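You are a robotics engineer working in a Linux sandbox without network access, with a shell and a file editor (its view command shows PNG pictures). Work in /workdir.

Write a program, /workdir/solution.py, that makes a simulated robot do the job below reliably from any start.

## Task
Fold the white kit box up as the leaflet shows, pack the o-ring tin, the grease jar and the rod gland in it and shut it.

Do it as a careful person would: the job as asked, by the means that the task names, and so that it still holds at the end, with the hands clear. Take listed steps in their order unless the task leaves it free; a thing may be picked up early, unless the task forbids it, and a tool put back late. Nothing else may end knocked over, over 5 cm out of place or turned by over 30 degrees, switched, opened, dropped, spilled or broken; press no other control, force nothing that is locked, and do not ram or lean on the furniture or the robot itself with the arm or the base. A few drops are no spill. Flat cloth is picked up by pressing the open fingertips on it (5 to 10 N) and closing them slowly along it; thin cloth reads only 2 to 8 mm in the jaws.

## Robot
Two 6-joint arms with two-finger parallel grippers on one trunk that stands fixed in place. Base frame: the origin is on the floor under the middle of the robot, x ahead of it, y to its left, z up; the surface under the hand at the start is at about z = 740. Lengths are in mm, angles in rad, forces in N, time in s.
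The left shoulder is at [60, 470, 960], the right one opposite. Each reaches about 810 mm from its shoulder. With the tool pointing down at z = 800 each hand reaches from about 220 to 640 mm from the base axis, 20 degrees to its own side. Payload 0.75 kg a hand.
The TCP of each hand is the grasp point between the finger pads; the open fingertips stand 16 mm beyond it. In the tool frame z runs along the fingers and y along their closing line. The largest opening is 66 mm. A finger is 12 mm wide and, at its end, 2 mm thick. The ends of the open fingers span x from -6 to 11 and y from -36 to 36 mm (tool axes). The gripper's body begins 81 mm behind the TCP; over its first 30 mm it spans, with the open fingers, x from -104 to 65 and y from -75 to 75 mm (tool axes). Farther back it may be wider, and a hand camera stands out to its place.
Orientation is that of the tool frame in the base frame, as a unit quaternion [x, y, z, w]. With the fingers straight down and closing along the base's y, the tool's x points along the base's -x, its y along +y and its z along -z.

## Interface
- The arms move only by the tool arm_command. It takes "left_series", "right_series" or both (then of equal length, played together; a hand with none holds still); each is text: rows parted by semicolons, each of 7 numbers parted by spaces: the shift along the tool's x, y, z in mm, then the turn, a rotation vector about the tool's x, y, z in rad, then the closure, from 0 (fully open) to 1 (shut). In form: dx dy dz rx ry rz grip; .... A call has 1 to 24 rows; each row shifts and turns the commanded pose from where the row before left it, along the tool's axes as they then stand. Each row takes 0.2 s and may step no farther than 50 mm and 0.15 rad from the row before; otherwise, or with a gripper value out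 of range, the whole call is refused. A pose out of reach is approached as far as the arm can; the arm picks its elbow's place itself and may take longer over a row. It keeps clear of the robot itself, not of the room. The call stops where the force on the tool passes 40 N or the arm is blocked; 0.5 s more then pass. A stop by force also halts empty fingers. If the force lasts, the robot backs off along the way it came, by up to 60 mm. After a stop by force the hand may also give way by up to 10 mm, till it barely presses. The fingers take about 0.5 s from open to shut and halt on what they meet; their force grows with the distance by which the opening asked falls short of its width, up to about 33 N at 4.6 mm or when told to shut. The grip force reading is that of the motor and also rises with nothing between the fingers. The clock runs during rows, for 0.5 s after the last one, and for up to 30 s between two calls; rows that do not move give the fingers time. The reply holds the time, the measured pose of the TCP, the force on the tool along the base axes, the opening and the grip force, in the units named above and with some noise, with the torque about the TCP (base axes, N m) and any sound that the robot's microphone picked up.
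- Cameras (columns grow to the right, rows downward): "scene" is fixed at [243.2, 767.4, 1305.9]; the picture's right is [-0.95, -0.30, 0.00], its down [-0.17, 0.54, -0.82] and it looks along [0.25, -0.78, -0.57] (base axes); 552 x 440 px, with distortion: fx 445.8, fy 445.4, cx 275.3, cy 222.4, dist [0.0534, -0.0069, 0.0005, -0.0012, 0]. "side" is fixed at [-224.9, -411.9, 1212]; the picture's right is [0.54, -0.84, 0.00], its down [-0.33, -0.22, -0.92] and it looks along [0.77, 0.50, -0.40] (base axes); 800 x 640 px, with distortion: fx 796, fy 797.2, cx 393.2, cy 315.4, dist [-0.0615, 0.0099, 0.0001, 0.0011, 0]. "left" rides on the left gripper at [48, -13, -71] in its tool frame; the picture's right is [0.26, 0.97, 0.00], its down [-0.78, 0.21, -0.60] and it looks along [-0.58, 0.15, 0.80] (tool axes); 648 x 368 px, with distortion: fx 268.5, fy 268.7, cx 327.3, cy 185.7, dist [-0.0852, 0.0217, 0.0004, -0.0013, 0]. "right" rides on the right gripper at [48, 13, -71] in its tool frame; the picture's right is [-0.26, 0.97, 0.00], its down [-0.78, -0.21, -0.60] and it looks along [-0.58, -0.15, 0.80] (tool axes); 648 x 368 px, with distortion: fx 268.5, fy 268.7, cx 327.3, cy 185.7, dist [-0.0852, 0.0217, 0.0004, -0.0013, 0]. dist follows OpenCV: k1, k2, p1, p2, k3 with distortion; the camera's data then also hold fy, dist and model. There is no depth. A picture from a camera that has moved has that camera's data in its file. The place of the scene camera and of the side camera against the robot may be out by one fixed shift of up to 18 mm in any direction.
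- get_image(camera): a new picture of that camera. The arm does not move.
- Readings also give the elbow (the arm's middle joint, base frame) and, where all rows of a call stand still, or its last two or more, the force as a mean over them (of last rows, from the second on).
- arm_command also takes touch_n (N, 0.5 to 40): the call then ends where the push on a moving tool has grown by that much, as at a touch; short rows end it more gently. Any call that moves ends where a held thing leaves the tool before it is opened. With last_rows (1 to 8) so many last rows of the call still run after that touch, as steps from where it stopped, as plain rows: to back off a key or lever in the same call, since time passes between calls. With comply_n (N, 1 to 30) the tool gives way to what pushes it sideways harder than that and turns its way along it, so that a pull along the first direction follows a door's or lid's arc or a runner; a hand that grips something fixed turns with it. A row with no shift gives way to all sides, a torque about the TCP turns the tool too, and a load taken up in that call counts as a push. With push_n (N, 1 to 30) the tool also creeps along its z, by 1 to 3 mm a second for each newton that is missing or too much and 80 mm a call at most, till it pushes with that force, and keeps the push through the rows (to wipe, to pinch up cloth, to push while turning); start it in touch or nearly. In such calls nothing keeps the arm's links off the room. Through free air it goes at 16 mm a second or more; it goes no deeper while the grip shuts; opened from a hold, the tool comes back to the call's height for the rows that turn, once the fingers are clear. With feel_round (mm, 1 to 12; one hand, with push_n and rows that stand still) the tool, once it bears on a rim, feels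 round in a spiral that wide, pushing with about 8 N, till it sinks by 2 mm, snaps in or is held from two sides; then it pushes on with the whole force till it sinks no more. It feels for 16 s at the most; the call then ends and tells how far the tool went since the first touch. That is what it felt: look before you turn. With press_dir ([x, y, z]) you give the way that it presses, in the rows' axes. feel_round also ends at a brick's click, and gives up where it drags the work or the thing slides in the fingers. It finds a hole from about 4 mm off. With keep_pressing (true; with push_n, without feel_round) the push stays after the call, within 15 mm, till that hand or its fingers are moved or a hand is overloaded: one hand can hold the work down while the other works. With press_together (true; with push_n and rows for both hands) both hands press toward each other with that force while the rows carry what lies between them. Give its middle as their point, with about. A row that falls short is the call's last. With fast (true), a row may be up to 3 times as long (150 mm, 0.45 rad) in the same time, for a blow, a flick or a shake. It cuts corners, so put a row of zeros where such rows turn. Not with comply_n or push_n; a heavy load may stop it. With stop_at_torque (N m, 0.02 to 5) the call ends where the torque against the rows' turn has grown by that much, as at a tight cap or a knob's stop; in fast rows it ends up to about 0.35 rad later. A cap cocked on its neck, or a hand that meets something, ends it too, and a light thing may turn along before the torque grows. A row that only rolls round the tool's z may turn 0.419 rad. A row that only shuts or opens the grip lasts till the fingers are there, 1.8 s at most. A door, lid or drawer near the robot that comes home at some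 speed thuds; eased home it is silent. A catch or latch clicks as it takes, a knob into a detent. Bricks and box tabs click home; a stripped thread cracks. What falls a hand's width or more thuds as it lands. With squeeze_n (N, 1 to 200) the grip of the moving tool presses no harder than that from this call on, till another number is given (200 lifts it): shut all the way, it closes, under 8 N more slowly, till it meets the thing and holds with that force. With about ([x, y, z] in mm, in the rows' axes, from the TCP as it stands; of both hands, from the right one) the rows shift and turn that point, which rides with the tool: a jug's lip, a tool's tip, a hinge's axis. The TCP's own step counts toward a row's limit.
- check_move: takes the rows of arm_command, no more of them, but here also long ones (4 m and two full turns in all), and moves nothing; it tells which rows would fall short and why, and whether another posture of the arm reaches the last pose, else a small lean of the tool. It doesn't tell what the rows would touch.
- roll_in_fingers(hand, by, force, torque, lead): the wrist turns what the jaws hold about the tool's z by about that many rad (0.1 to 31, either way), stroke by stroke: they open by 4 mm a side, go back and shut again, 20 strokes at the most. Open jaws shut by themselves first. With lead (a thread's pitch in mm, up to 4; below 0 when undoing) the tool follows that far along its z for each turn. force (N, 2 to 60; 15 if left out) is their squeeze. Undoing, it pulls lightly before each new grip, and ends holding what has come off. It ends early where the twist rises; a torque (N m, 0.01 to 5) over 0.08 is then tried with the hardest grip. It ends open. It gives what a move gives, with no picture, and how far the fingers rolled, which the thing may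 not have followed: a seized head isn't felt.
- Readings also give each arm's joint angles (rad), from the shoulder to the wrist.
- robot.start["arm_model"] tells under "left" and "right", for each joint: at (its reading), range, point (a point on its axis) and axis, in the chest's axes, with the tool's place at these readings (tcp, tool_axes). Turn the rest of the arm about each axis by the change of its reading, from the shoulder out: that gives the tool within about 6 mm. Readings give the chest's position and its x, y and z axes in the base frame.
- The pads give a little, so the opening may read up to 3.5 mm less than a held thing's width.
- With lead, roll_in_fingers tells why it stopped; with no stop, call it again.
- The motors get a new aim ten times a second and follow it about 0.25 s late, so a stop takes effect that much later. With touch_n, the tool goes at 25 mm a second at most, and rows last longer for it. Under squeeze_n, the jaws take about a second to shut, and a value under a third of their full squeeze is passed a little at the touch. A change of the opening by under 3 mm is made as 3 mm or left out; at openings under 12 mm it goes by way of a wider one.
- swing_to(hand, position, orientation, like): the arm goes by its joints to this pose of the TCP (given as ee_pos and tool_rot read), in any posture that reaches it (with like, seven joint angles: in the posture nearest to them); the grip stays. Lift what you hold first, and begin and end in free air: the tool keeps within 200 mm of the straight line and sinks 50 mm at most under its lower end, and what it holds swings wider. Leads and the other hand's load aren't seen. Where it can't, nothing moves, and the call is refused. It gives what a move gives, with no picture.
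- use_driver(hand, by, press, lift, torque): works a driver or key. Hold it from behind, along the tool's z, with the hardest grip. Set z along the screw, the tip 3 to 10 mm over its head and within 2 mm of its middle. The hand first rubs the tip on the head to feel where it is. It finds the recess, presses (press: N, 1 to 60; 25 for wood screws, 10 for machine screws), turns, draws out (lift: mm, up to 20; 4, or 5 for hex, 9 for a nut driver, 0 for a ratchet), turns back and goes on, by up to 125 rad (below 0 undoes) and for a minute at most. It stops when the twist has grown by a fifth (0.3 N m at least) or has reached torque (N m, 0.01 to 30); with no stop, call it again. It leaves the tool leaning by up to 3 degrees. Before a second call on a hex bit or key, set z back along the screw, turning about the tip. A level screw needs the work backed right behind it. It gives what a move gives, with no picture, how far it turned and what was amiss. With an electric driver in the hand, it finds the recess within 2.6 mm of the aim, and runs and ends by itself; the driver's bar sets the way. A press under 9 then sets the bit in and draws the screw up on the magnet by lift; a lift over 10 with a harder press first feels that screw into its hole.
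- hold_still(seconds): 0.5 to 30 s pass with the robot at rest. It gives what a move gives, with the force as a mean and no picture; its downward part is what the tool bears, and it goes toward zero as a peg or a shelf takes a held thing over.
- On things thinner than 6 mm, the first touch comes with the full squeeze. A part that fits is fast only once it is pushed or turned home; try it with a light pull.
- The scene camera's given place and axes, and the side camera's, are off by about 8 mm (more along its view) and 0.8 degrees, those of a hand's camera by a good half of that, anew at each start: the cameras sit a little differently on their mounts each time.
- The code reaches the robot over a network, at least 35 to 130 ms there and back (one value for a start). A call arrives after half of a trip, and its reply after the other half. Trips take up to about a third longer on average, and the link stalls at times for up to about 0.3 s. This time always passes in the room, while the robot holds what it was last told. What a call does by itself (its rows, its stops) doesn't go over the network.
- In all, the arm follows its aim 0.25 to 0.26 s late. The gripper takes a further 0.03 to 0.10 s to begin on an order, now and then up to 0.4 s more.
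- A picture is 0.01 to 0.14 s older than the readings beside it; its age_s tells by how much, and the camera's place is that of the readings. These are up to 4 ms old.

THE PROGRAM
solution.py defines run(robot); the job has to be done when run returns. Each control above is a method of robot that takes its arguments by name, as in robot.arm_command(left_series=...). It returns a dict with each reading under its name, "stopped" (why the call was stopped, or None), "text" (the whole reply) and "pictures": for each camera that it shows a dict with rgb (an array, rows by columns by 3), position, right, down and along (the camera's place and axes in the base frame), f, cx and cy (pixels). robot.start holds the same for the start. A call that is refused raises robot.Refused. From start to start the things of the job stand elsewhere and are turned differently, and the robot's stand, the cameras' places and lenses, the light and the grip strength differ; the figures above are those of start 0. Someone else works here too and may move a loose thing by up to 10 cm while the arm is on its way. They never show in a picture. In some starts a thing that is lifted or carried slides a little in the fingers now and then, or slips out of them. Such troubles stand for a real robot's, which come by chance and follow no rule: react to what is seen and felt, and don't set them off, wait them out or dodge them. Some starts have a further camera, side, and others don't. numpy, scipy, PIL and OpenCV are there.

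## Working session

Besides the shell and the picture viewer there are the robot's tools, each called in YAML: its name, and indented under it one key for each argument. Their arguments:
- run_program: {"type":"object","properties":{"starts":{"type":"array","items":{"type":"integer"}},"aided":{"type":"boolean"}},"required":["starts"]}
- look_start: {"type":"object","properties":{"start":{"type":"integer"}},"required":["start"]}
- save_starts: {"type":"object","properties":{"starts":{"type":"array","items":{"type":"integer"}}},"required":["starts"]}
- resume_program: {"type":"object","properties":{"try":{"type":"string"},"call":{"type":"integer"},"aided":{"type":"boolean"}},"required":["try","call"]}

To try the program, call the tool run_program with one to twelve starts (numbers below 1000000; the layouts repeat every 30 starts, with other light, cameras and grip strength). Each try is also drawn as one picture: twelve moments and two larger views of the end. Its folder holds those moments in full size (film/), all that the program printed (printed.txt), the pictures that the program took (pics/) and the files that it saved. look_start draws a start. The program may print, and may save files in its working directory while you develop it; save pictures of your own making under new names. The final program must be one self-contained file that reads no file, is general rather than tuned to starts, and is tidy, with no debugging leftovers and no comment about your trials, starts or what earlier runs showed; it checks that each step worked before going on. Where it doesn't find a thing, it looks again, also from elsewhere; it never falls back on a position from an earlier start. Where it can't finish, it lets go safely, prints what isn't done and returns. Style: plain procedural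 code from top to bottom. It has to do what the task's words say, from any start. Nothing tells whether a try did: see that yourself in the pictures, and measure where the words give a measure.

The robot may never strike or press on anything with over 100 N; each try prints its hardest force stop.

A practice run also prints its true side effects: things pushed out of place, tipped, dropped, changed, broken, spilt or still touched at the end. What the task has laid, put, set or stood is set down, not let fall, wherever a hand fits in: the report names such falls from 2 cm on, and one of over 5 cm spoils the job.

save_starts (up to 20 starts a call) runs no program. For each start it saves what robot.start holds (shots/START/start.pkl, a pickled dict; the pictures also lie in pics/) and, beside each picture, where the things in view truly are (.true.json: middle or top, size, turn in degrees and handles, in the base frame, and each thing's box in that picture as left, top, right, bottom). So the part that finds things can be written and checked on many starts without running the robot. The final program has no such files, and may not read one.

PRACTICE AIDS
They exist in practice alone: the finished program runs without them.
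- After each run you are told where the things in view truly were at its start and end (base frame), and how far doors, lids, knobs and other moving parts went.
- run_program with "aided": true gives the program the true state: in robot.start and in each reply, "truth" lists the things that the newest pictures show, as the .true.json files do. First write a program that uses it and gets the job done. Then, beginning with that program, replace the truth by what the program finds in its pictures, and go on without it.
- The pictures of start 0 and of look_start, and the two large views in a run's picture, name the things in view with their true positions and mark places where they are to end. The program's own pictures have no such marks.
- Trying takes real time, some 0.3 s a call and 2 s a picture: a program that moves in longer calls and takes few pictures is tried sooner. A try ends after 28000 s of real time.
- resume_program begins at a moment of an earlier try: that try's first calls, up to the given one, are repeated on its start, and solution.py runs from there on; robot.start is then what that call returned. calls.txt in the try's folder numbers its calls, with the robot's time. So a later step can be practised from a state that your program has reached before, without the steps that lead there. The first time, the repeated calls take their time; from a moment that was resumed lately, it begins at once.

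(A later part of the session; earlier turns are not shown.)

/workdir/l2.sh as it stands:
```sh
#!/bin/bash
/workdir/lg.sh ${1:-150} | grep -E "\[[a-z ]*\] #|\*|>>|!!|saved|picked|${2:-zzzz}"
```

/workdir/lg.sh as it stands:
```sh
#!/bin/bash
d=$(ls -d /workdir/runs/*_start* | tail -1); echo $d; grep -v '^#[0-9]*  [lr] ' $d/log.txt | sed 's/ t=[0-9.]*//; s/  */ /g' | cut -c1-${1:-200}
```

resume_program:
  try: "008_start26"
  call: 33
  aided: true

```text
start 26: the program crashed; ended at 239 s after 75 calls; force stops 0; side effects: kit box inner is still touched; picture: runs/032_start26/film.png
truly, at the start (base frame, mm): white kit box middle [388.0, 42.0, 741.0], turned -6.0 degrees; o-ring tin middle [306.0, -241.0, 751.0], turned -98.0 degrees; white kit box inside top [388.0, 44.0, 743.0], turned -6.0 degrees; grease jar middle [536.0, -163.0, 752.0], turned 99.0 degrees; rod gland middle [406.0, -210.0, 751.0], turned -26.0 degrees; white kit box left side middle [265.0, 54.0, 741.0], turned to 0.0 degrees (shut 90.0, open 0.0); white kit box back wall middle [399.0, 155.0, 741.0], turned to -0.0 degrees (shut 90.0, open 0.0); white kit box front wall middle [377.0, -70.0, 741.0], turned to -0.0 degrees (shut 90.0, open 0.0); white kit box left back ear middle [276.0, 166.0, 741.0], turned to 0.0 degrees (shut 90.0, open 0.0); white kit box left front ear middle [255.0, -58.0, 741.0], turned to -0.0 degrees (shut 90.0, open 0.0); white kit box wall top middle [374.0, -100.0, 741.0], turned to -0.0 degrees (shut 90.0, open 0.0); white kit box right side middle [511.0, 30.0, 741.0], turned to 0.0 degrees (shut 90.0, open 0.0); white kit box inner wall middle [371.0, -129.0, 741.0], turned to -0.0 degrees (shut 90.0, open 0.0); white kit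 box right back ear middle [521.0, 142.0, 741.0], turned to 0.0 degrees (shut 90.0, open 0.0); white kit box right front ear middle [499.0, -82.0, 741.0], turned to -0.0 degrees (shut 90.0, open 0.0); white kit box lid middle [410.0, 263.0, 741.0], turned to 0.0 degrees (shut 90.0, open 0.0)
truly, at the end (base frame, mm): white kit box middle [350.0, 27.0, 742.0], turned 2.0 degrees; o-ring tin middle [306.0, -241.0, 751.0], turned -98.0 degrees; white kit box inside top [350.0, 29.0, 743.0], turned 2.0 degrees; grease jar middle [536.0, -163.0, 752.0], turned 99.0 degrees; rod gland middle [406.0, -210.0, 751.0], turned -26.0 degrees; white kit box inner wall middle [355.0, -145.0, 741.0], turned to 0.1 degrees (shut 90.0, open 0.0); white kit box wall top middle [354.0, -116.0, 741.0], turned to -0.0 degrees (shut 90.0, open 0.0); white kit box front wall middle [353.0, -86.0, 741.0], turned to -0.0 degrees (shut 90.0, open 0.0); white kit box left front ear middle [246.0, -87.0, 767.0], turned to -18.5 degrees (shut 90.0, open 0.0); white kit box right front ear middle [467.0, -76.0, 768.0], turned to -36.7 degrees (shut 90.0, open 0.0); white kit box right side middle [446.0, 30.0, 768.0], turned to 91.1 degrees (shut 90.0, open 0.0); white kit box left side middle [252.0, 25.0, 768.0], turned to 86.4 degrees (shut 90.0, open 0.0); white kit box lid flap middle [341.0, 352.0, 742.0], turned to 0.1 degrees (shut 90.0, open 0.0); white kit box lid middle [344.0, 249.0, 741.0], turned to -0.0 degrees (shut 90.0, open 0.0); white kit box left lid wing middle [231.0, 249.0, 742.0], turned to 0.2 degrees (shut 90.0, open 0.0); white kit box back wall middle [347.0, 141.0, 742.0], turned to 0.0 degrees (shut 90.0, open 0.0)
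truly, parts that move: white kit box left side turns from 90 (shut) to 0 (open) degrees: 0 at the start, 0 to 150.3 on the way, 86.4 at the end; white kit box back wall turns from 90 (shut) to 0 (open) degrees: -0 at the start, -0 to 0.1 on the way, 0 at the end; white kit box front wall turns from 90 (shut) to 0 (open) degrees: -0 at the start, -0.1 to 0.1 on the way, -0 at the end; white kit box left back ear turns from 90 (shut) to 0 (open) degrees: 0 at the start, -41.1 to 0.1 on the way, -18.5 at the end; white kit box left front ear turns from 90 (shut) to 0 (open) degrees: -0 at the start, -41.1 to 0.2 on the way, -18.5 at the end; white kit box wall top turns from 90 (shut) to 0 (open) degrees: -0 at the start, -0 to 0.7 on the way, -0 at the end; white kit box right side turns from 90 (shut) to 0 (open) degrees: 0 at the start, 0 to 159 on the way, 91.1 at the end; white kit box inner wall turns from 90 (shut) to 0 (open) degrees: -0 at the start, -0 to 0.1 on the way, 0.1 at the end
Traceback (most recent call last):
  File "solution.py", line 621, in run
    for s,e in((-1,1),(1,1),(1,-1),(-1,-1)): ear(s,e)
                                             ~~~^^^^^
  File "solution.py", line 590, in ear
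    approach(h,lifted(T,40),.2); move(h,T,step=12,tag='down'); act(h,[at(t0,g) for g in(.7,1,1,1)],'grip')
    ~~~~~~~~^^^^^^^^^^^^^^^^^^^
  File "solution.py", line 355, in approach
    z=max(T[2,3]+20,TABLE+120); travel(h,lifted(T,z-T[2,3]),g); move(h,T,step=20)
                                ~~~~~~^^^^^^^^^^^^^^^^^^^^^^^^
  File "solution.py", line 211, in travel
    ok=play({h:[(X,g) for X in jline(h,goal(h),T)]+[(T,g)]},tag)
  File "solution.py", line 167, in play
    if d>604 or abs(q[5])>3.05: raise RuntimeError('far %s'%(far,))
                                ^^^^^^^^^^^^^^^^^^^^^^^^^^^^^^^^^^^
RuntimeError: far ('left', array([231.9, 151.2, 860. ]), np.float64(373.3204742706459), array([ 61.9,  11.8, 114.7,   0.5,  53. , 175.6]))
```

```bash
cd /workdir; ./l2.sh 170 'overfold|over r|[0-9] down r box . ?-?[0-9]\.'
```

```text
 [] #37 [388.0, 42.0, 741.0] -6.0 0 
 [placed] #50 [430.0, 43.0, 742.0] -1.0 0 
 [lifted] #59 [431.0, 44.0, 741.0] -1.0 0 ls=42.7
 picked w 52.5 R 53.0 ang 43.3
#62 overfold r box [-59.4 -19.8 44.2] err [-5.3 -2.1 -0.5] F [-7.9, -8.5, 25.8] op 28.6 d 496
#62 overfold l box [32.5 20.3 17.1] err [0.5 2.4 0.2] F [5.8, -3.2, 17.5] op 0.0 d 472
 * held tip r -31.2 z 19.5 R 36.8 ang 148.0 flap 150.3 [431.0, 45.0, 741.0] -1.0 0
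 [] #64 [431.0, 45.0, 741.0] -1.0 0 ls=150.3 lfe=-41 lbe=-41
 [creased] #71 [429.0, 47.0, 741.0] -1.0 0 ls=86.9 lfe=-18 lbe=-18
saved near at call 71
 [placed] #84 [355.0, 30.0, 742.0] 0.0 0 lfe=-18 lbe=-18
saved placed at call 84
 [lifted] #93 [351.0, 29.0, 741.0] 1.0 0 rs=41.4 ls=86.4 lfe=-18 lbe=-18
 picked w 52.7 R 50.9 ang 45.7
#96 overfold l box [59. 46.4 44.5] err [5.4 3.1 0. ] F [9.4, -3.3, 20.3] op 28.9 d 474
#96 overfold r box [-35.1 2.1 18.7] err [-4.8 -2. -0.7] F [1.4, 5.0, 14.4] op 0.0 d 453
 * held tip r -33.7 z 16.1 R 37.3 ang 154.4 flap 159.0 [350.0, 29.0, 741.0] 1.0 0
 [] #98 [350.0, 29.0, 741.0] 1.0 0 rs=159.0 rfe=-72 rbe=-68 ls=86.4 lfe=-18 lbe=-18
 [creased] #105 [350.0, 27.0, 742.0] 2.0 0 rfe=-37 lfe=-18 lbe=-18
saved sides at call 105
```

```bash
cd /workdir && ls && ls dev && wc -l dev/*.py && cat b.sh lg.sh l2.sh && ls runs | tail -10
```

```text
__pycache__
b.sh
dev
geo.py
l2.sh
lg.sh
lib0.py
pics
rect.py
runs
shots
solution.py
start0
tab.py
v
aud.py
aud2.py
aud3.py
core.py
crop.py
ctl.py
do.py
do2.py
do3.py
do4.py
e1.py
e10.py
e11.py
e12.py
e13.py
e14.py
e15.py
e16.py
e17.py
e18.py
e2.py
e3.py
e4.py
e5.py
e6.py
e7.py
e8.py
e9.py
fing.py
fing2.py
fit0.py
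fr.py
fr2.py
fr3.py
fr4.py
hull.py
kin.py
kin2.py
lay.py
lib.py
model.py
mont.py
ops.py
opt.py
stiff.py
stiff2.py
t2.py
t3.py
t4.py
vis.py
   16 dev/aud.py
   11 dev/aud2.py
   12 dev/aud3.py
   23 dev/core.py
    8 dev/crop.py
  161 dev/ctl.py
   33 dev/do.py
   37 dev/do2.py
   66 dev/do3.py
  127 dev/do4.py
   17 dev/e1.py
    7 dev/e10.py
   20 dev/e11.py
   13 dev/e12.py
    7 dev/e13.py
    7 dev/e14.py
    8 dev/e15.py
    5 dev/e16.py
   18 dev/e17.py
   11 dev/e18.py
   17 dev/e2.py
   20 dev/e3.py
   25 dev/e4.py
   14 dev/e5.py
   29 dev/e6.py
   24 dev/e7.py
   22 dev/e8.py
   10 dev/e9.py
   61 dev/fing.py
   65 dev/fing2.py
   75 dev/fit0.py
   19 dev/fr.py
   18 dev/fr2.py
    9 dev/fr3.py
   17 dev/fr4.py
   32 dev/hull.py
   44 dev/kin.py
   29 dev/kin2.py
   22 dev/lay.py
   90 dev/lib.py
   22 dev/model.py
   13 dev/mont.py
   46 dev/ops.py
   24 dev/opt.py
   16 dev/stiff.py
   14 dev/stiff2.py
   16 dev/t2.py
   13 dev/t3.py
   14 dev/t4.py
   97 dev/vis.py
 1524 total
#!/bin/bash
cd /workdir; cat dev/core.py dev/vis.py dev/ctl.py dev/model.py dev/ops.py dev/do.py dev/do2.py dev/do3.py dev/do4.py "$@" > solution.py; python3 -m py_compile solution.py
#!/bin/bash
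d=$(ls -d /workdir/runs/*_start* | tail -1); echo $d; grep -v '^#[0-9]*  [lr] ' $d/log.txt | sed 's/ t=[0-9.]*//; s/  */ /g' | cut -c1-${1:-200}
#!/bin/bash
/workdir/lg.sh ${1:-150} | grep -E "\[[a-z ]*\] #|\*|>>|!!|saved|picked|${2:-zzzz}"
023_start26
024_start26
025_start26
026_start26
027_start26
028_start26
029_start26
030_start26
031_start26
032_start26
```

```bash
cd /workdir && cat dev/core.py dev/vis.py
```

```text
import numpy as np, time, os, pickle, cv2
from scipy.spatial.transform import Rotation as Rot
from scipy.ndimage import map_coordinates
np.set_printoptions(precision=1,suppress=True,linewidth=200)
DOWN=np.array([[-1.,0,0],[0,1,0],[0,0,-1]]); UP=np.array([0,0,1.])
def turn(ax,a): return Rot.from_rotvec(np.asarray(ax,float)*np.radians(a)).as_matrix()
def Rz(a): return turn([0,0,1],a)
def Rx(a): return turn([1,0,0],a)
def Ry(a): return turn([0,1,0],a)
def unit(v): v=np.asarray(v,float); return v/np.linalg.norm(v)
def ori(az,tilt=0,roll=0): return Rz(az)@Ry(-tilt)@Rz(roll)@DOWN
def frame(z,y):
    z=unit(z); y=unit(np.asarray(y,float)-z*np.dot(y,z)); return np.column_stack([np.cross(y,z),y,z])
SH={'left':np.array([60,470,960.]),'right':np.array([60,-470,960.])}
L1,L2,L3,EO=305.9,300.0,199.8,0.1958
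HANDS=('left','right')
def ik(h,T):
    w=T[:3,3]-L3*T[:3,2]-SH[h]; phi=np.arctan2(w[1],w[0]); r=np.hypot(w[0],w[1]); d0=np.hypot(r,w[2]); d=min(d0,L1+L2-.1)
    a=np.arctan2(r,w[2])-np.arccos((L1*L1+d*d-L2*L2)/(2*L1*d)); b=np.pi-np.arccos((L1*L1+L2*L2-d*d)/(2*L1*L2))
    M=(Rz(np.degrees(phi))@Ry(np.degrees(a+b))).T@T[:3,:3]
    q4,q5,q6=np.arctan2(M[1,2],M[0,2]),np.arccos(np.clip(M[2,2],-1,1)),np.arctan2(M[2,1],-M[2,0])
    s=1 if h=='right' else -1
    return np.array([s*phi,a-EO,b+EO,s*q4,q5,s*q6]),d0
from scipy.ndimage import map_coordinates
TABLE=740.0; CARD=2.7
def H(R,p): T=np.eye(4); T[:3,:3]=R; T[:3,3]=p; return T
def inv(T): return H(T[:3,:3].T,-T[:3,:3].T@T[:3,3])
def app(T,P): return np.asarray(P,float)@T[:3,:3].T+T[:3,3]
def nudge(x): return H(Rot.from_rotvec(x[:3]).as_matrix(),x[3:6])
def diff(A,B):
    D=inv(A)@B; return np.r_[Rot.from_matrix(D[:3,:3]).as_rotvec(),D[:3,3]]
def given(c):
    U,_,V=np.linalg.svd(np.column_stack([c['right'],c['down'],c['along']])); return H(U@V,c['position'])
def pix(c,Q):
    z=np.maximum(Q[...,2],1e-3); x=Q[...,0]/z;y=Q[...,1]/z
    k1,k2,p1,p2,k3=c['dist'];r=np.minimum(x*x+y*y,3);d=1+k1*r+k2*r*r+k3*r**3
    return np.stack([c['f']*(x*d+2*p1*x*y+p2*(r+2*x*x))+c['cx'],c['fy']*(y*d+p1*(r+2*y*y)+2*p2*x*y)+c['cy']],-1)
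def project(c,T,P): return pix(c,app(inv(T),P))
def mount0(h):
    s=1 if h=='left' else -1
    return H(Rot.from_euler('ZYX',[90-s*14.85,0,-36.65],degrees=True).as_matrix(),[48,-13*s,-71.])
def finger_edges(op):
    P=[];T=[];N=[]; y=op/2
    for s in(1,-1):
        for a,b,n in [((0,y,16.07),(5.6,y,16.07),(0,0,1)),((-2.8,y+.2,14.07),(-16.3,y+3.9,-23.9),(-1,0,0)),((8.3,y+3.36,13.07),(13.4,y+14,-11.9),(1,1,0))]:
            a,b,n=np.array([a,b,n])*[1,s,1]
            for u in np.linspace(0,1,10): P.append(a+(b-a)*u);T.append(unit(b-a));N.append(n)
    return np.array(P),np.array(T),np.array(N,float)
def normals(c,T,P,Tn,N):
    u=project(c,T,P); t=project(c,T,P+Tn*.3)-u; t/=np.linalg.norm(t,axis=1,keepdims=True)+1e-12; n=np.c_[t[:,1],-t[:,0]]
    return u,n*np.sign(((project(c,T,P+N*.3)-u)*n).sum(1))[:,None],t
def gauss_newton(f,x,steps,W,scale,x0=None,its=3):
    x0=np.zeros(len(x)) if x0 is None else x0
    for _ in range(its):
        r=f(x); J=np.array([(f(x+d)-r)/d.sum() for d in np.diag(steps)]).T
        w=1/(1+(r/(2*scale))**2)/scale**2; A=J.T@(J*w[:,None])
        x=x-np.linalg.solve(A+W,J.T@(w*r)+W@(x-x0))
    return x,A,f(x)
def fit_mount(h,c,op):
    g=cv2.GaussianBlur(c['rgb'].astype(np.float32).mean(2),(0,0),0.6); M=finger_edges(op); x=np.zeros(6)
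    W=np.diag([1/.005]*3+[1/3.6]*3)**2
    for rg in(30,22,15,8,4,2,2):
        u,n,_=normals(c,mount0(h)@nudge(x),*M); s=np.arange(-rg-2,rg+2.01,.25); X=u[:,None]+n[:,None]*s[None,:,None]
        pr=map_coordinates(g,[X[...,1],X[...,0]],order=1,mode='nearest'); d=pr[:,12:-4]-pr[:,4:-12]; d[pr[:,:-16]>75]=0
        tg=u+n*s[8:-8][d.argmax(1)][:,None]; ok=d.max(1)>25
        x,A,r=gauss_newton(lambda x:((project(c,mount0(h)@nudge(x),M[0])-tg)*n).sum(1)[ok],x,[1e-4]*3+[.01]*3,W,rg/5)
    return mount0(h)@nudge(x),(abs(r)<0.8).sum()/len(ok)
def finger_mask(c,M,op):
    m=np.zeros(c['rgb'].shape[:2],np.uint8); y=op/2
    for s in(1,-1):
        V=np.array([(x,s*(y+yy),z) for x,yy,z in[(-2.1,0,16),(7.7,0,16),(7.7,2,16),(-2.1,2,16),(-22,5,-40),(19,5,-40),(19,26,-40),(-22,26,-40)]])
        V2=np.array([(x,s*(y+yy),z) for x in(-26,21) for yy,z in[(5,-40),(28,-40),(28,-62),(4,-62)]])
        for U in(V,V2):
            E=np.array([a+(b-a)*u for a in U for b in U for u in(0,.25,.5)])
            cv2.fillConvexPoly(m,cv2.convexHull(np.clip(project(c,M,E),-3000,3000).astype(np.int32)),1)
    return cv2.dilate(m,np.ones((5,5)))>0
HALF=[(0,-198.4),(35,-198.4),None,(38,-201.4),(68,-201.4),None,(71,-198.4),(91.4,-198.4),(94.1,-143),None,(99.5,-143),(138.5,-143),(148,-123),(147.7,-83.3),None,(149.5,-83.3),(149.5,83.3),None,(147.3,83.3),(147,123.5),(137.3,143),(104,143),None,(104.7,150.2),(115.6,159.9),(123.6,171),(130.9,184.5),(136,195.7),(135.3,276.7),(91.5,293.9),None,(85.6,303),(74.7,344.8),(0,344.8)]
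LINES=[((38,-79.7),(68,-79.7),1,3.),((99,-88),(99,-136),1,1.8),((97.7,88),(97.7,136),1,2.),((96.2,-75),(96.2,75),2,5),((0,86.4),(90,86.4),2,5),((103,83.2),(143,83.2),2,5),((103,-82.6),(143,-82.6),2,5),((0,139.4),(85,139.4),2,5),((91,152),(91,288),2,5),((0,300.2),(80,300.2),2,5)]
def blank(step=5):
    P=[];N=[];K=[];I=[]
    segs=[(a,b,0,0) for a,b in zip(HALF,HALF[1:]) if a and b]+LINES
    for s in(1,-1):
        for i,(a,b,k,w) in enumerate(segs):
            a=np.array(a,float);b=np.array(b,float);L=np.linalg.norm(b-a); t=(b-a)/L; n=max(1,int((L-3)/step))
            for u in (np.arange(n)-(n-1)/2)*step+L/2:
                P.append([*((a+t*u)*[s,1]),CARD]);N.append([t[1]*s,-t[0],0]);K.append(k);I.append(i)
    return np.array(P),np.cross([0,0,1],N),np.array(N),np.array(K),np.array(I),segs
def search(c,T,P,Tn,N,K,rg,mask):
    if 'g' not in c: c['g']=cv2.GaussianBlur(c['rgb'].astype(np.float32),(0,0),0.7); c['white']=np.percentile(c['g'][...,2],92)
    g=c['g']; white=c['white']; u,n,t=normals(c,T,P,Tn,N); hh,ww=g.shape[:2]
    s=np.arange(-rg-5,rg+5.01,.5); X=u[:,None]+n[:,None]*s[None,:,None]
    get=lambda im,X,**k:map_coordinates(im,[X[...,1],X[...,0]],order=1,cval=np.nan,**k)
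    pr=np.mean([get(g[...,2],X+t[:,None]*k) for k in(-1.5,0,1.5)],0)/white
    if mask is not None: pr[get(mask.astype(np.float32),X)>0]=np.nan
    at=lambda k:pr[:,10+k:pr.shape[1]-10+k]
    step=np.where(at(-6)>0.72,at(-2)-at(2),0)/0.13
    slit=np.where(np.minimum(at(-10),at(10))>0.72,np.minimum(at(-10),at(10))-(at(-2)+at(0)+at(2))/3,0)/0.13
    lo=(at(-3)+at(-1)+at(1)+at(3))/4
    crease=np.where((lo>0.65)&(abs(at(-10)-at(10))<0.06),(at(-10)+at(-9)+at(9)+at(10))/4-lo,0)/0.03
    d=np.nan_to_num(np.choose(K[:,None],[step,slit,crease])); d[np.isnan(at(-10)+at(10)+at(0))]=0
    k=(d*(1-0.3*(s[10:-10]/rg)**2)).argmax(1); r=np.arange(len(P)); ok=(d[r,k]>1)&(k>0)&(k<d.shape[1]-1)&(app(inv(T),P)[:,2]>20)
    k=np.clip(k,1,d.shape[1]-2)
    k=np.clip(k+np.stack([d[r,k-1],d[r,k],d[r,k+1]]).argmax(0)-1,1,d.shape[1]-2)
    a,b,e=d[r,k-1],d[r,k],d[r,k+1]; ok&=(a>0)&(e>0)
    off=s[10:-10][k]+0.5*np.clip((a-e)/(2*(a-2*b+e)-1e-9),-.5,.5)
    return u+n*off[:,None],n,ok
def fit_view(c,T0,M,W,mask,ranges):
    P,Tn,N,K=M[:4]; x=np.zeros(6)
    for rg in ranges:
        tg,n,ok=search(c,T0@nudge(x),P,Tn,N,K,rg,mask)
        if rg>8: ok&=K<2
        wt=np.where(K==2,0.5,1)[ok]
        x,A,r=gauss_newton(lambda x:((project(c,T0@nudge(x),P[ok])-tg[ok])*n[ok]).sum(1)*wt,x,[1e-4]*3+[.01]*3,W,max(0.6,rg/3),its=2)
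    T=T0@nudge(x); res=np.full(len(P),np.nan); res[ok]=-r/wt/((project(c,T,P+N)-project(c,T,P))*n).sum(1)[ok]
    return T,A,r,res
def fk(h,q):
    s=1 if h=='right' else -1
    def J(ax,a): return H(Rot.from_rotvec(np.eye(3)[ax]*a).as_matrix(),[0,0,0])
    def Z(l): return H(np.eye(3),[0,0,l])
    return H(np.eye(3),SH[h])@J(2,s*q[0])@J(1,q[1]+EO)@Z(L1)@J(1,q[2]-EO)@Z(L2)@J(2,s*q[3])@J(1,q[4])@Z(L3)@J(2,s*q[5])
```

```bash
cd /workdir && cat dev/ctl.py dev/model.py dev/ops.py
```

```text
class S: pass
FRIC=np.radians([.13,.45,.5,.15,.22,.1]); FRIC_LOAD=np.radians([0,.38,0,0,0,0]); SAG=np.radians([0,.57,.22,0,.4,0])
def loads(q):
    a=q[1]+q[2]; g5=np.sin(a)*np.cos(q[4])+np.cos(a)*np.sin(q[4])*np.cos(q[3]); g3=np.sin(a)+.25*g5
    return np.array([0,1.4*np.sin(q[1]+EO)+g3,g3,0,g5,0])
def lead(h,q): g=loads(q); return (FRIC+FRIC_LOAD*abs(g))*S.dir[h]-SAG*g
STIFF=np.array([150,200,170,60,85,40])*1e3
def jac(h,q,p=(2.8,0,16)):
    a=app(fk(h,q),p); return np.array([(app(fk(h,q+d),p)-a)/1e-5 for d in np.eye(6)*1e-5]).T
def log(*a):
    print(*a,file=S.out,flush=True)
def joints(h): return np.array(S.r[h+'_joint angles'])[[0,1,3,4,5,6]]
def readpose(h): return H(Rot.from_quat(S.r[h+'_tool_rot']).as_matrix(),S.r[h+'_ee_pos'])
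def slack(h): return inv(fk(h,joints(h)))@readpose(h)
def felt_cmd(h): q=joints(h); return fk(h,q+lead(h,q))@slack(h)
def init(robot):
    S.robot=robot; S.r=robot.start; S.cmd={}; S.grip={}; S.log=[]; S.truth={}; S.out=open('log.txt','w'); S.calls=0
    S.data=[]; S.fresh=set(); S.goal={}; S.dir={}; S.trust={}; S.mount={}
    S.x=np.zeros(27); S.P=np.diag(np.r_[np.tile([.03,.015,.02,.06,.035,.04,.01,.01,.005,6,6,6],2),.02,4,4]**2)
    for h in HANDS:
        S.grip[h]=0.0; S.dir[h]=np.zeros(6); S.cmd[h]=H(DOWN,felt_cmd(h)[:3,3]); S.trust[h]=2
    note(robot.start)
def note(r):
    for t in r.get('truth') or []: n=t['name'].replace('white kit box ',''); S.truth[n]=t; S.fresh.add(n)
def base(h,x):
    k=12*(h=='right'); return H(np.eye(3),SH[h])@nudge(x[k+6:k+12])@H(np.eye(3),-SH[h]),x[k:k+6]
def tool(h,q=None,x=None):
    B,d=base(h,S.x if x is None else x); return B@fk(h,joints(h)+d)@slack(h) if q is None else B@fk(h,q+d)
def solve(h,T):
    B,d=base(h,S.x); q,r=ik(h,inv(B)@T); return q-d,r
def boxT(x=None):
    x=S.x if x is None else x; return H(Rz(np.degrees(x[24])),[x[25],x[26],TABLE])
def txt(rs): return '; '.join(' '.join('%.5f'%v for v in r) for r in rs)
def line(A,B,step=35,rstep=.11):
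    rv=Rot.from_matrix(A[:3,:3].T@B[:3,:3]).as_rotvec(); d=B[:3,3]-A[:3,3]
    n=int(max(1,np.ceil(np.linalg.norm(d)/step),np.ceil(np.linalg.norm(rv)/rstep)))
    return [H(A[:3,:3]@Rot.from_rotvec(rv*i/n).as_matrix(),A[:3,3]+d*i/n) for i in range(1,n+1)]
def goal(h): return S.goal.get(h) if h in S.goal else tool(h)
def play(paths,tag='',still=(),**kw):
    """paths: hand -> list of (T,g) in true coordinates, one a row"""
    n=max(len(v) for v in paths.values()); cmds={}; far=None
    for h,v in paths.items():
        v=v+[v[-1]]*(n-len(v)); q0=solve(h,goal(h))[0]; out=[]
        for T,g,*F in v:
            q,d=solve(h,T)
            if d>590 or abs(q[5])>3 or abs(q[3])>3 or q[1]>1.16: far=(h,T[:3,3],d,q*57.3)
            if d>604 or abs(q[5])>3.05: raise RuntimeError('far %s'%(far,))
            S.dir[h]=np.clip(S.dir[h]+np.clip((q-q0)/np.radians(.1),-1,1),-1,1)*(h not in still); q0=q
            out.append((fk(h,q+lead(h,q)+(jac(h,q).T@F[0]/STIFF if F else 0)),g))
        cmds[h]=out; S.goal[h]=v[-1][0]
    if far: log('!! far',*far)
    rows={h:[] for h in paths}; at=dict(S.cmd)
    for i in range(n):
        k=max(len(line(at[h],cmds[h][i][0],49,.148)) for h in paths)
        for h in paths:
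            A=at[h]; B,g=cmds[h][i]; rv=Rot.from_matrix(A[:3,:3].T@B[:3,:3]).as_rotvec()/k
            for j in range(k): rows[h].append([*((A[:3,:3]@Rot.from_rotvec(rv*j).as_matrix()).T@(B[:3,3]-A[:3,3])/k),*rv,g])
            at[h]=B; S.grip[h]=g
    S.cmd=at; ok=True; S.heard=[]
    for i in range(0,len(rows[h]),24):
        S.r=S.robot.arm_command(**{h+'_series':txt(rows[h][i:i+24]) for h in paths},**kw); S.calls+=1
        S.data.append({k:v for k,v in S.r.items() if k not in('pictures','truth','text')}|{'cmd':dict(S.cmd),'last':i+24>=len(rows[h])})
        extra=[l for l in S.r['text'].split('\n') if not l.startswith(('left_','right_','time_s','chest','left joints','right joints','truth','stops so far'))]
        if extra: log('   >>',extra)
        if S.r['stopped'] or 'out of reach' in S.r['text']:
            ok=False
            for h in paths: show(h,'stopped'); S.cmd[h]=readpose(h); S.goal[h]=tool(h); S.dir[h]*=0; S.trust[h]=0
            break
    for h in paths: show(h,tag)
    return ok
def show(h,tag=''):
    T=tool(h); G=goal(h); B=boxT()
    log('#%d'%S.calls,tag,h[0],'t=%.1f'%S.r['time_s'],'box',app(inv(B),T[:3,3]),'err',B[:3,:3].T@(T[:3,3]-G[:3,3]),'F',S.r[h+'_wrist_force'],'op',S.r[h+'_opening'],'d %d'%solve(h,G)[1])
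def way(h,Ts,g=None,step=35):
    A=goal(h); out=[]
    for B in Ts:
        if isinstance(B,tuple): B,g=B
        out+=[(T,S.grip[h] if g is None else g) for T in line(A,B,step)]; A=B
    return out
def move(h,Ts,g=None,step=35,tag='',extra=0,**kw):
    if not isinstance(Ts,list): Ts=[Ts]
    v=way(h,Ts,g,step); return play({h:v+[v[-1]]*extra},tag,**kw)
def jline(h,A,B):
    qa,qb=solve(h,A)[0],solve(h,B)[0]; n=int(max(1,np.ceil(max(abs(qb-qa)/[.07,.07,.09,.11,.11,.12]))))
    return [tool(h,qa+(qb-qa)*i/n) for i in range(1,n+1)]
def learn(h):
    if abs(S.dir[h][:3]).min()<.99: return
    S.trust[h]=min(S.trust[h]+1,4); q=solve(h,goal(h))[0]; S.cmd[h]=S.cmd[h]@nudge(diff(S.cmd[h],felt_cmd(h))/S.trust[h])
def travel(h,T,g=None,tag=''):
    g=S.grip[h] if g is None else g
    ok=play({h:[(X,g) for X in jline(h,goal(h),T)]+[(T,g)]},tag)
    if ok: learn(h)
    return ok
def snap(cam,tag=''):
    r=S.robot.get_image(camera=cam); note(r); S.calls+=1
    c=r['pictures'][cam]
    S.log.append(dict(tag=tag,cam=cam,pic=dict(c),truth=r.get('truth'),x=S.x.copy(),mount=dict(S.mount),read={k:v for k,v in S.r.items() if k not in('pictures','truth')}))
    return c
def angles(tag=''):
    b=S.truth['white kit box']
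    log('   [%s] #%d'%(tag,S.calls),b['centre'],b['yaw'],b['tilt'],' '.join('%s=%.0f'%(''.join(w[0] for w in n.split()),S.truth[n]['now']) for n in PANELS if n in S.fresh and abs(S.truth[n].get('now',0))>1.5)); S.fresh=set()
def look(tag='',cams=('scene','side')):
    for c in cams: snap(c,tag)
    angles(tag)
def dump(): pickle.dump(S.log,open('log.pkl','wb')); pickle.dump(S.data,open('data.pkl','wb'))
def save(name):
    pickle.dump({k:v for k,v in vars(S).items() if k not in('robot','log','out','r') and not k.startswith('__')},open(name+'.pkl','wb')); log('saved',name,'at call',S.calls)
def load(path):
    for k,v in pickle.load(open(path,'rb')).items(): setattr(S,k,v)
    if 'sag' in vars(S):
        del S.sag
        for h in HANDS: S.cmd[h]=felt_cmd(h); S.trust[h]=1
def calib_view(h,c,M):
    f=lambda x:inv(boxT(x))@tool(h,None,x)@S.mount[h]
    T0=f(S.x); J=np.array([diff(T0,f(S.x+d))/1e-4 for d in np.eye(len(S.x))*1e-4]).T
    Q=np.diag([.002]*3+[.5]*3)**2; C=J@S.P@J.T+Q; W=np.linalg.inv(C); sg=np.sqrt(C[0,0]+C[1,1])
    mask=finger_mask(c,S.mount[h],S.r[h+'_opening']); best=None
    starts=[np.zeros(6)]+([s*np.linalg.cholesky(C)[:,k]*1.3 for k in range(3) for s in(1,-1)] if sg>.025 else [])
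    for d in starts:
        T,A,r,res=fit_view(c,T0@nudge(d),M,W,mask,(30,20,12,8,4,3) if sg>.025 else (12,8,4,3)); sc=(abs(r)<1).sum()
        if best is None or sc>best[0]: best=(sc,T,A,len(r))
    sc,T,A,n=best
    z=diff(T0,T); z=np.linalg.solve(A+W*1e-3,(A+W)@z) if len(starts)==1 else z
    Rm=np.linalg.inv(A+W*1e-3)*2+Q; Sg=J@S.P@J.T+Rm; chi=z@np.linalg.solve(Sg,z)
    log('   calib',h,sc,n,'z',z*[57.3,57.3,57.3,1,1,1],'chi %.1f'%chi)
    if sc<40 or chi>60: return False
    qg=solve(h,goal(h))[0]
    K=S.P@J.T@np.linalg.inv(Sg); S.x=S.x+K@z; S.P=S.P-K@J@S.P; S.goal[h]=tool(h,qg); return True
def fit_reach(h,p,R,dmax=565):
    p=np.array(p,float)
    while ik(h,H(R,p))[1]>dmax: p=p+unit((SH[h]-p)*[1,1,0])*5
    return H(R,p)
def azim(h,p): return np.degrees(np.arctan2(p[1]-SH[h][1],p[0]-SH[h][0]))
def park(h): return H(ori(0),[330,400 if h=='left' else -400,1000])
def calibrate():
    b=S.truth['white kit box']; S.x[24:27]=np.radians(b['yaw']),*b['centre'][:2]; S.P[24:,24:]=np.diag([.005,.4,.4])**2
    M=blank()
    for h in HANDS:
        S.mount[h],qual=fit_mount(h,S.r['pictures'][h] if S.r.get('pictures') else S.robot.start['pictures'][h],66); log(h,qual)
    for h,s in(('left',1),('right',-1)):
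        if h=='right': travel('left',park('left'))
        else: travel('right',park('right'))
        for b,az,tilt,roll in [([-60,0,220],0,0,0),([-40,-40,120],0,10,45),([30,0,110],0,40,110),([0,0,150],0,10,0),([0,30,110],0,35,-110),([-80,0,110],40,30,0),([-60,s*100,130],-20,-10,-30)]:
            p=app(boxT(),b); travel(h,fit_reach(h,p,ori(azim(h,p)+az*s,tilt,s*roll))); calib_view(h,snap(h),M)
    travel('right',park('right'))
    log(S.x*np.r_[np.tile([57.3]*9+[1]*3,2),57.3,1,1])
def tipat(R,p,side=0,op=0,x=2.8):
    """tool pose (box frame R,p) with a fingertip at p"""
    return boxT()@H(R,np.asarray(p,float)-R@[x,side*op/2,16.07])
def lowtip(R,p,side=0,op=0):
    """as tipat, but p's height is that of the tip's lowest corner"""
    c=np.array([[x,y,0] for x in(-4.9,4.9) for y in((-2.1,2.1) if side==0 else (0,2.1*side))])@R.T
    return tipat(R,np.asarray(p,float)-[0,0,c[:,2].min()],side,op)

def truebox():
    b=S.truth['white kit box']; S.x[24:27]=np.radians(b['yaw']),*b['centre'][:2]
def hold(h,p,tilt,roll=0,f=20):
    B=boxT(); yaw=np.degrees(S.x[24]); p=np.array([*p,0.])
    R=ori(azim(h,app(B,p))-yaw,tilt,roll)
    travel(h,lowtip(R,p+[0,0,100]),1.0); T=lowtip(R,p+[0,0,2.7])
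    play({h:way(h,[lowtip(R,p+[0,0,12])])+way(h,[T])[-1:]+[(T,1.,np.array([0,0,-f*k])) for k in(.2,.5,1)]},'hold')
def mirror(P,sx=1,sy=1): return np.array(P,float)*[sx,sy]
def sym(P): return np.r_[mirror(P),mirror(P,-1)[::-1]]
# name: parent, point on the crease, outward direction, outline
PANELS={'base':(None,(0,0),(1,0),sym([(96.5,-86.6),(96.5,86.6)]))}
for s,n in((1,'right'),(-1,'left')):
    PANELS[n+' side']=('base',(96.5*s,0),(s,0),mirror([(96.5,-83.3),(149.5,-83.3),(149.5,83.3),(96.5,83.3)],s))
    for e,m in((-1,' front ear'),(1,' back ear')):
        PANELS[n+m]=(n+' side',(123*s,83.3*e),(0,e),mirror([(99.3,83.3),(147.5,83.3),(147.5,123),(138,143),(99.3,143)],s,e))
PANELS['front wall']=('base',(0,-86.6),(0,-1),sym([(97.8,-86.6),(97.8,-139.5)]))
PANELS['wall top']=('front wall',(0,-139.5),(0,-1),sym([(94.1,-139.5),(94.1,-146.4)]))
PANELS['inner wall']=('wall top',(0,-146.4),(0,-1),sym([(94.1,-146.4),(91.4,-198.4),(71,-198.4),(68,-201.4),(38,-201.4),(35,-198.4)]))
PANELS['back wall']=('base',(0,86.6),(0,1),sym([(96.5,86.6),(96.5,139.4)]))
PANELS['lid']=('back wall',(0,139.4),(0,1),sym([(91.5,139.4),(91.5,301)]))
for s,n in((1,'right'),(-1,'left')):
    PANELS[n+' lid wing']=('lid',(91.5*s,220),(s,0),mirror([(91.5,143),(104.7,150.2),(115.6,159.9),(123.6,171),(130.9,184.5),(136,195.7),(135.3,276.7),(91.5,293.9)],s))
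PANELS['lid flap']=('lid',(0,301),(0,1),sym([(85.6,301),(74.7,344.8)]))
def panel_frames(ang):
    out={}
    for n,(par,p,d,_) in PANELS.items():
        if par is None: out[n]=np.eye(4); continue
        R=turn(np.cross([*d,0],UP),ang.get(n,0)); p=np.array([*p,CARD/2]); out[n]=out[par]@H(R,p-R@p)
    return out
def tip_pose(R,p,side=0,op=0):
    """tool pose with the lowest corner of a fingertip at height p[2], its inner edge over p[:2]"""
    c=np.array([[x,y,0] for x in(-4.9,4.9) for y in((-2.1,2.1) if side==0 else (0,2.1*side))])@R.T
    return H(R,np.asarray(p,float)-[0,0,c[:,2].min()]-R@[2.8,side*op/2,16.07])
def seg(keys,step=6):
    """keys: (T,g,F) -> rows"""
    out=[keys[0]]
    for (A,ga,Fa),(B,gb,Fb) in zip(keys,keys[1:]):
        L=line(A,B,step,.08); n=len(L)
        out+=[(T,ga+(gb-ga)*(i+1)/n,np.array(Fa)+(np.array(Fb)-Fa)*(i+1)/n) for i,T in enumerate(L)]
    return out
Z3=np.zeros(3)
class Flap:
    def __init__(s,hinge,out,ahead,tilt):
        s.o=np.array([*hinge,0.]); s.n=np.array([*out,0.]); s.a=np.array([*ahead,0.]); s.tilt=tilt
    def ori(s,lean):
        R=turn(np.cross(UP,s.n),lean)@turn(np.cross(s.a,UP),s.tilt); return R@frame(-UP,np.cross(UP,s.a))
    def tip(s,r,z,lean):
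        return tip_pose(s.ori(lean),s.o+s.n*r+UP*z,np.sign(np.cross(UP,s.a)@s.n),66)
    def polar(s,r,t,lean,along=0,across=0,z0=0):
        t=np.radians(t); u=s.n*np.cos(t)+UP*np.sin(t); v=-s.n*np.sin(t)+UP*np.cos(t)
        return s.tip(r*np.cos(t),z0+r*np.sin(t),lean),0.,-along*u+across*v
    def pick(s,w,top=40,push=6,lift=2):
        P=seg([(s.tip(w+8,12,5),0.,Z3),(s.tip(w+8,0,5),0.,Z3)],4)+[(s.tip(w+x,0,5),0.,-2*UP) for x in(8,5,2,0)]
        P+=[s.polar(w,0,5,f*push) for f in(.5,1,1)]+[s.polar(w,t,5,push,lift) for t in np.linspace(0,top,9)[1:]]
        return P+seg([P[-1],(s.tip(w+14,w*np.sin(np.radians(top)),5),0.,Z3),(s.tip(w+14,12,12),0.,Z3)],10)[1:]
    def fold(s,w,end,force):
        r=w*.72; k=[(s.tip(w+14,12,12),0.,Z3),(s.tip(w+10,2,12),0.,Z3),(s.tip(w-2,2,12),0.,Z3),(s.tip(w*.75,w*.28,12),0.,-3*s.n),(s.tip(w*.4,w*.5,12),0.,-3*s.n)]
        k+=[s.polar(r,t,12+max(0,t-90)*.2,0,force*t/end,2.7) for t in np.linspace(90,end,4)]
        return seg(k)
    def leave(s,w,last):
        return seg([last,(s.tip(0,w*.8,15),0.,Z3),(s.tip(22,w*.8,10),0.,Z3),(s.tip(22,w+25,5),0.,Z3)],12)
def hold_pose(h,B,p,tilt,az=None,roll=0):
    if az is None: az=azim(h,app(B,[*p,0]))-np.degrees(np.arctan2(B[1,0],B[0,0]))
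    return tip_pose(ori(az,tilt,roll),[*p,CARD])
def ear_path(s,e,tilt,end=135):
    """s: side, e: end; the inner finger sweeps the ear round its crease, then both pinch it to the side"""
    a=np.array([0,-e,0.]); R=turn(np.cross(a,UP),tilt)@frame(-UP,np.cross(UP,a)); side=-s*np.sign(np.cross(UP,a)[0])
    x0=96.5+6; z=28
    def at(u,v,op,z=z): return tip_pose(R,[s*(x0-u),e*(83.3+v),z],side,op),1-op/66,Z3
    k=[at(-32,40,66,75),at(-32,40,66),at(0,38,66),at(25,27,66),at(38,5,66),at(40,-15,66),at(38,-30,50),at(30,-34,33)]
    return seg(k,8)
def hold2(h,p,tilt,away):
    """closing axis along y, leaning back along y, housing toward x*away"""
    a=np.array([0,1. if h=='right' else -1.,0])
    return tip_pose(turn(np.cross(a,UP),tilt)@frame(-UP,[0,away,0]),[*p,CARD])
```

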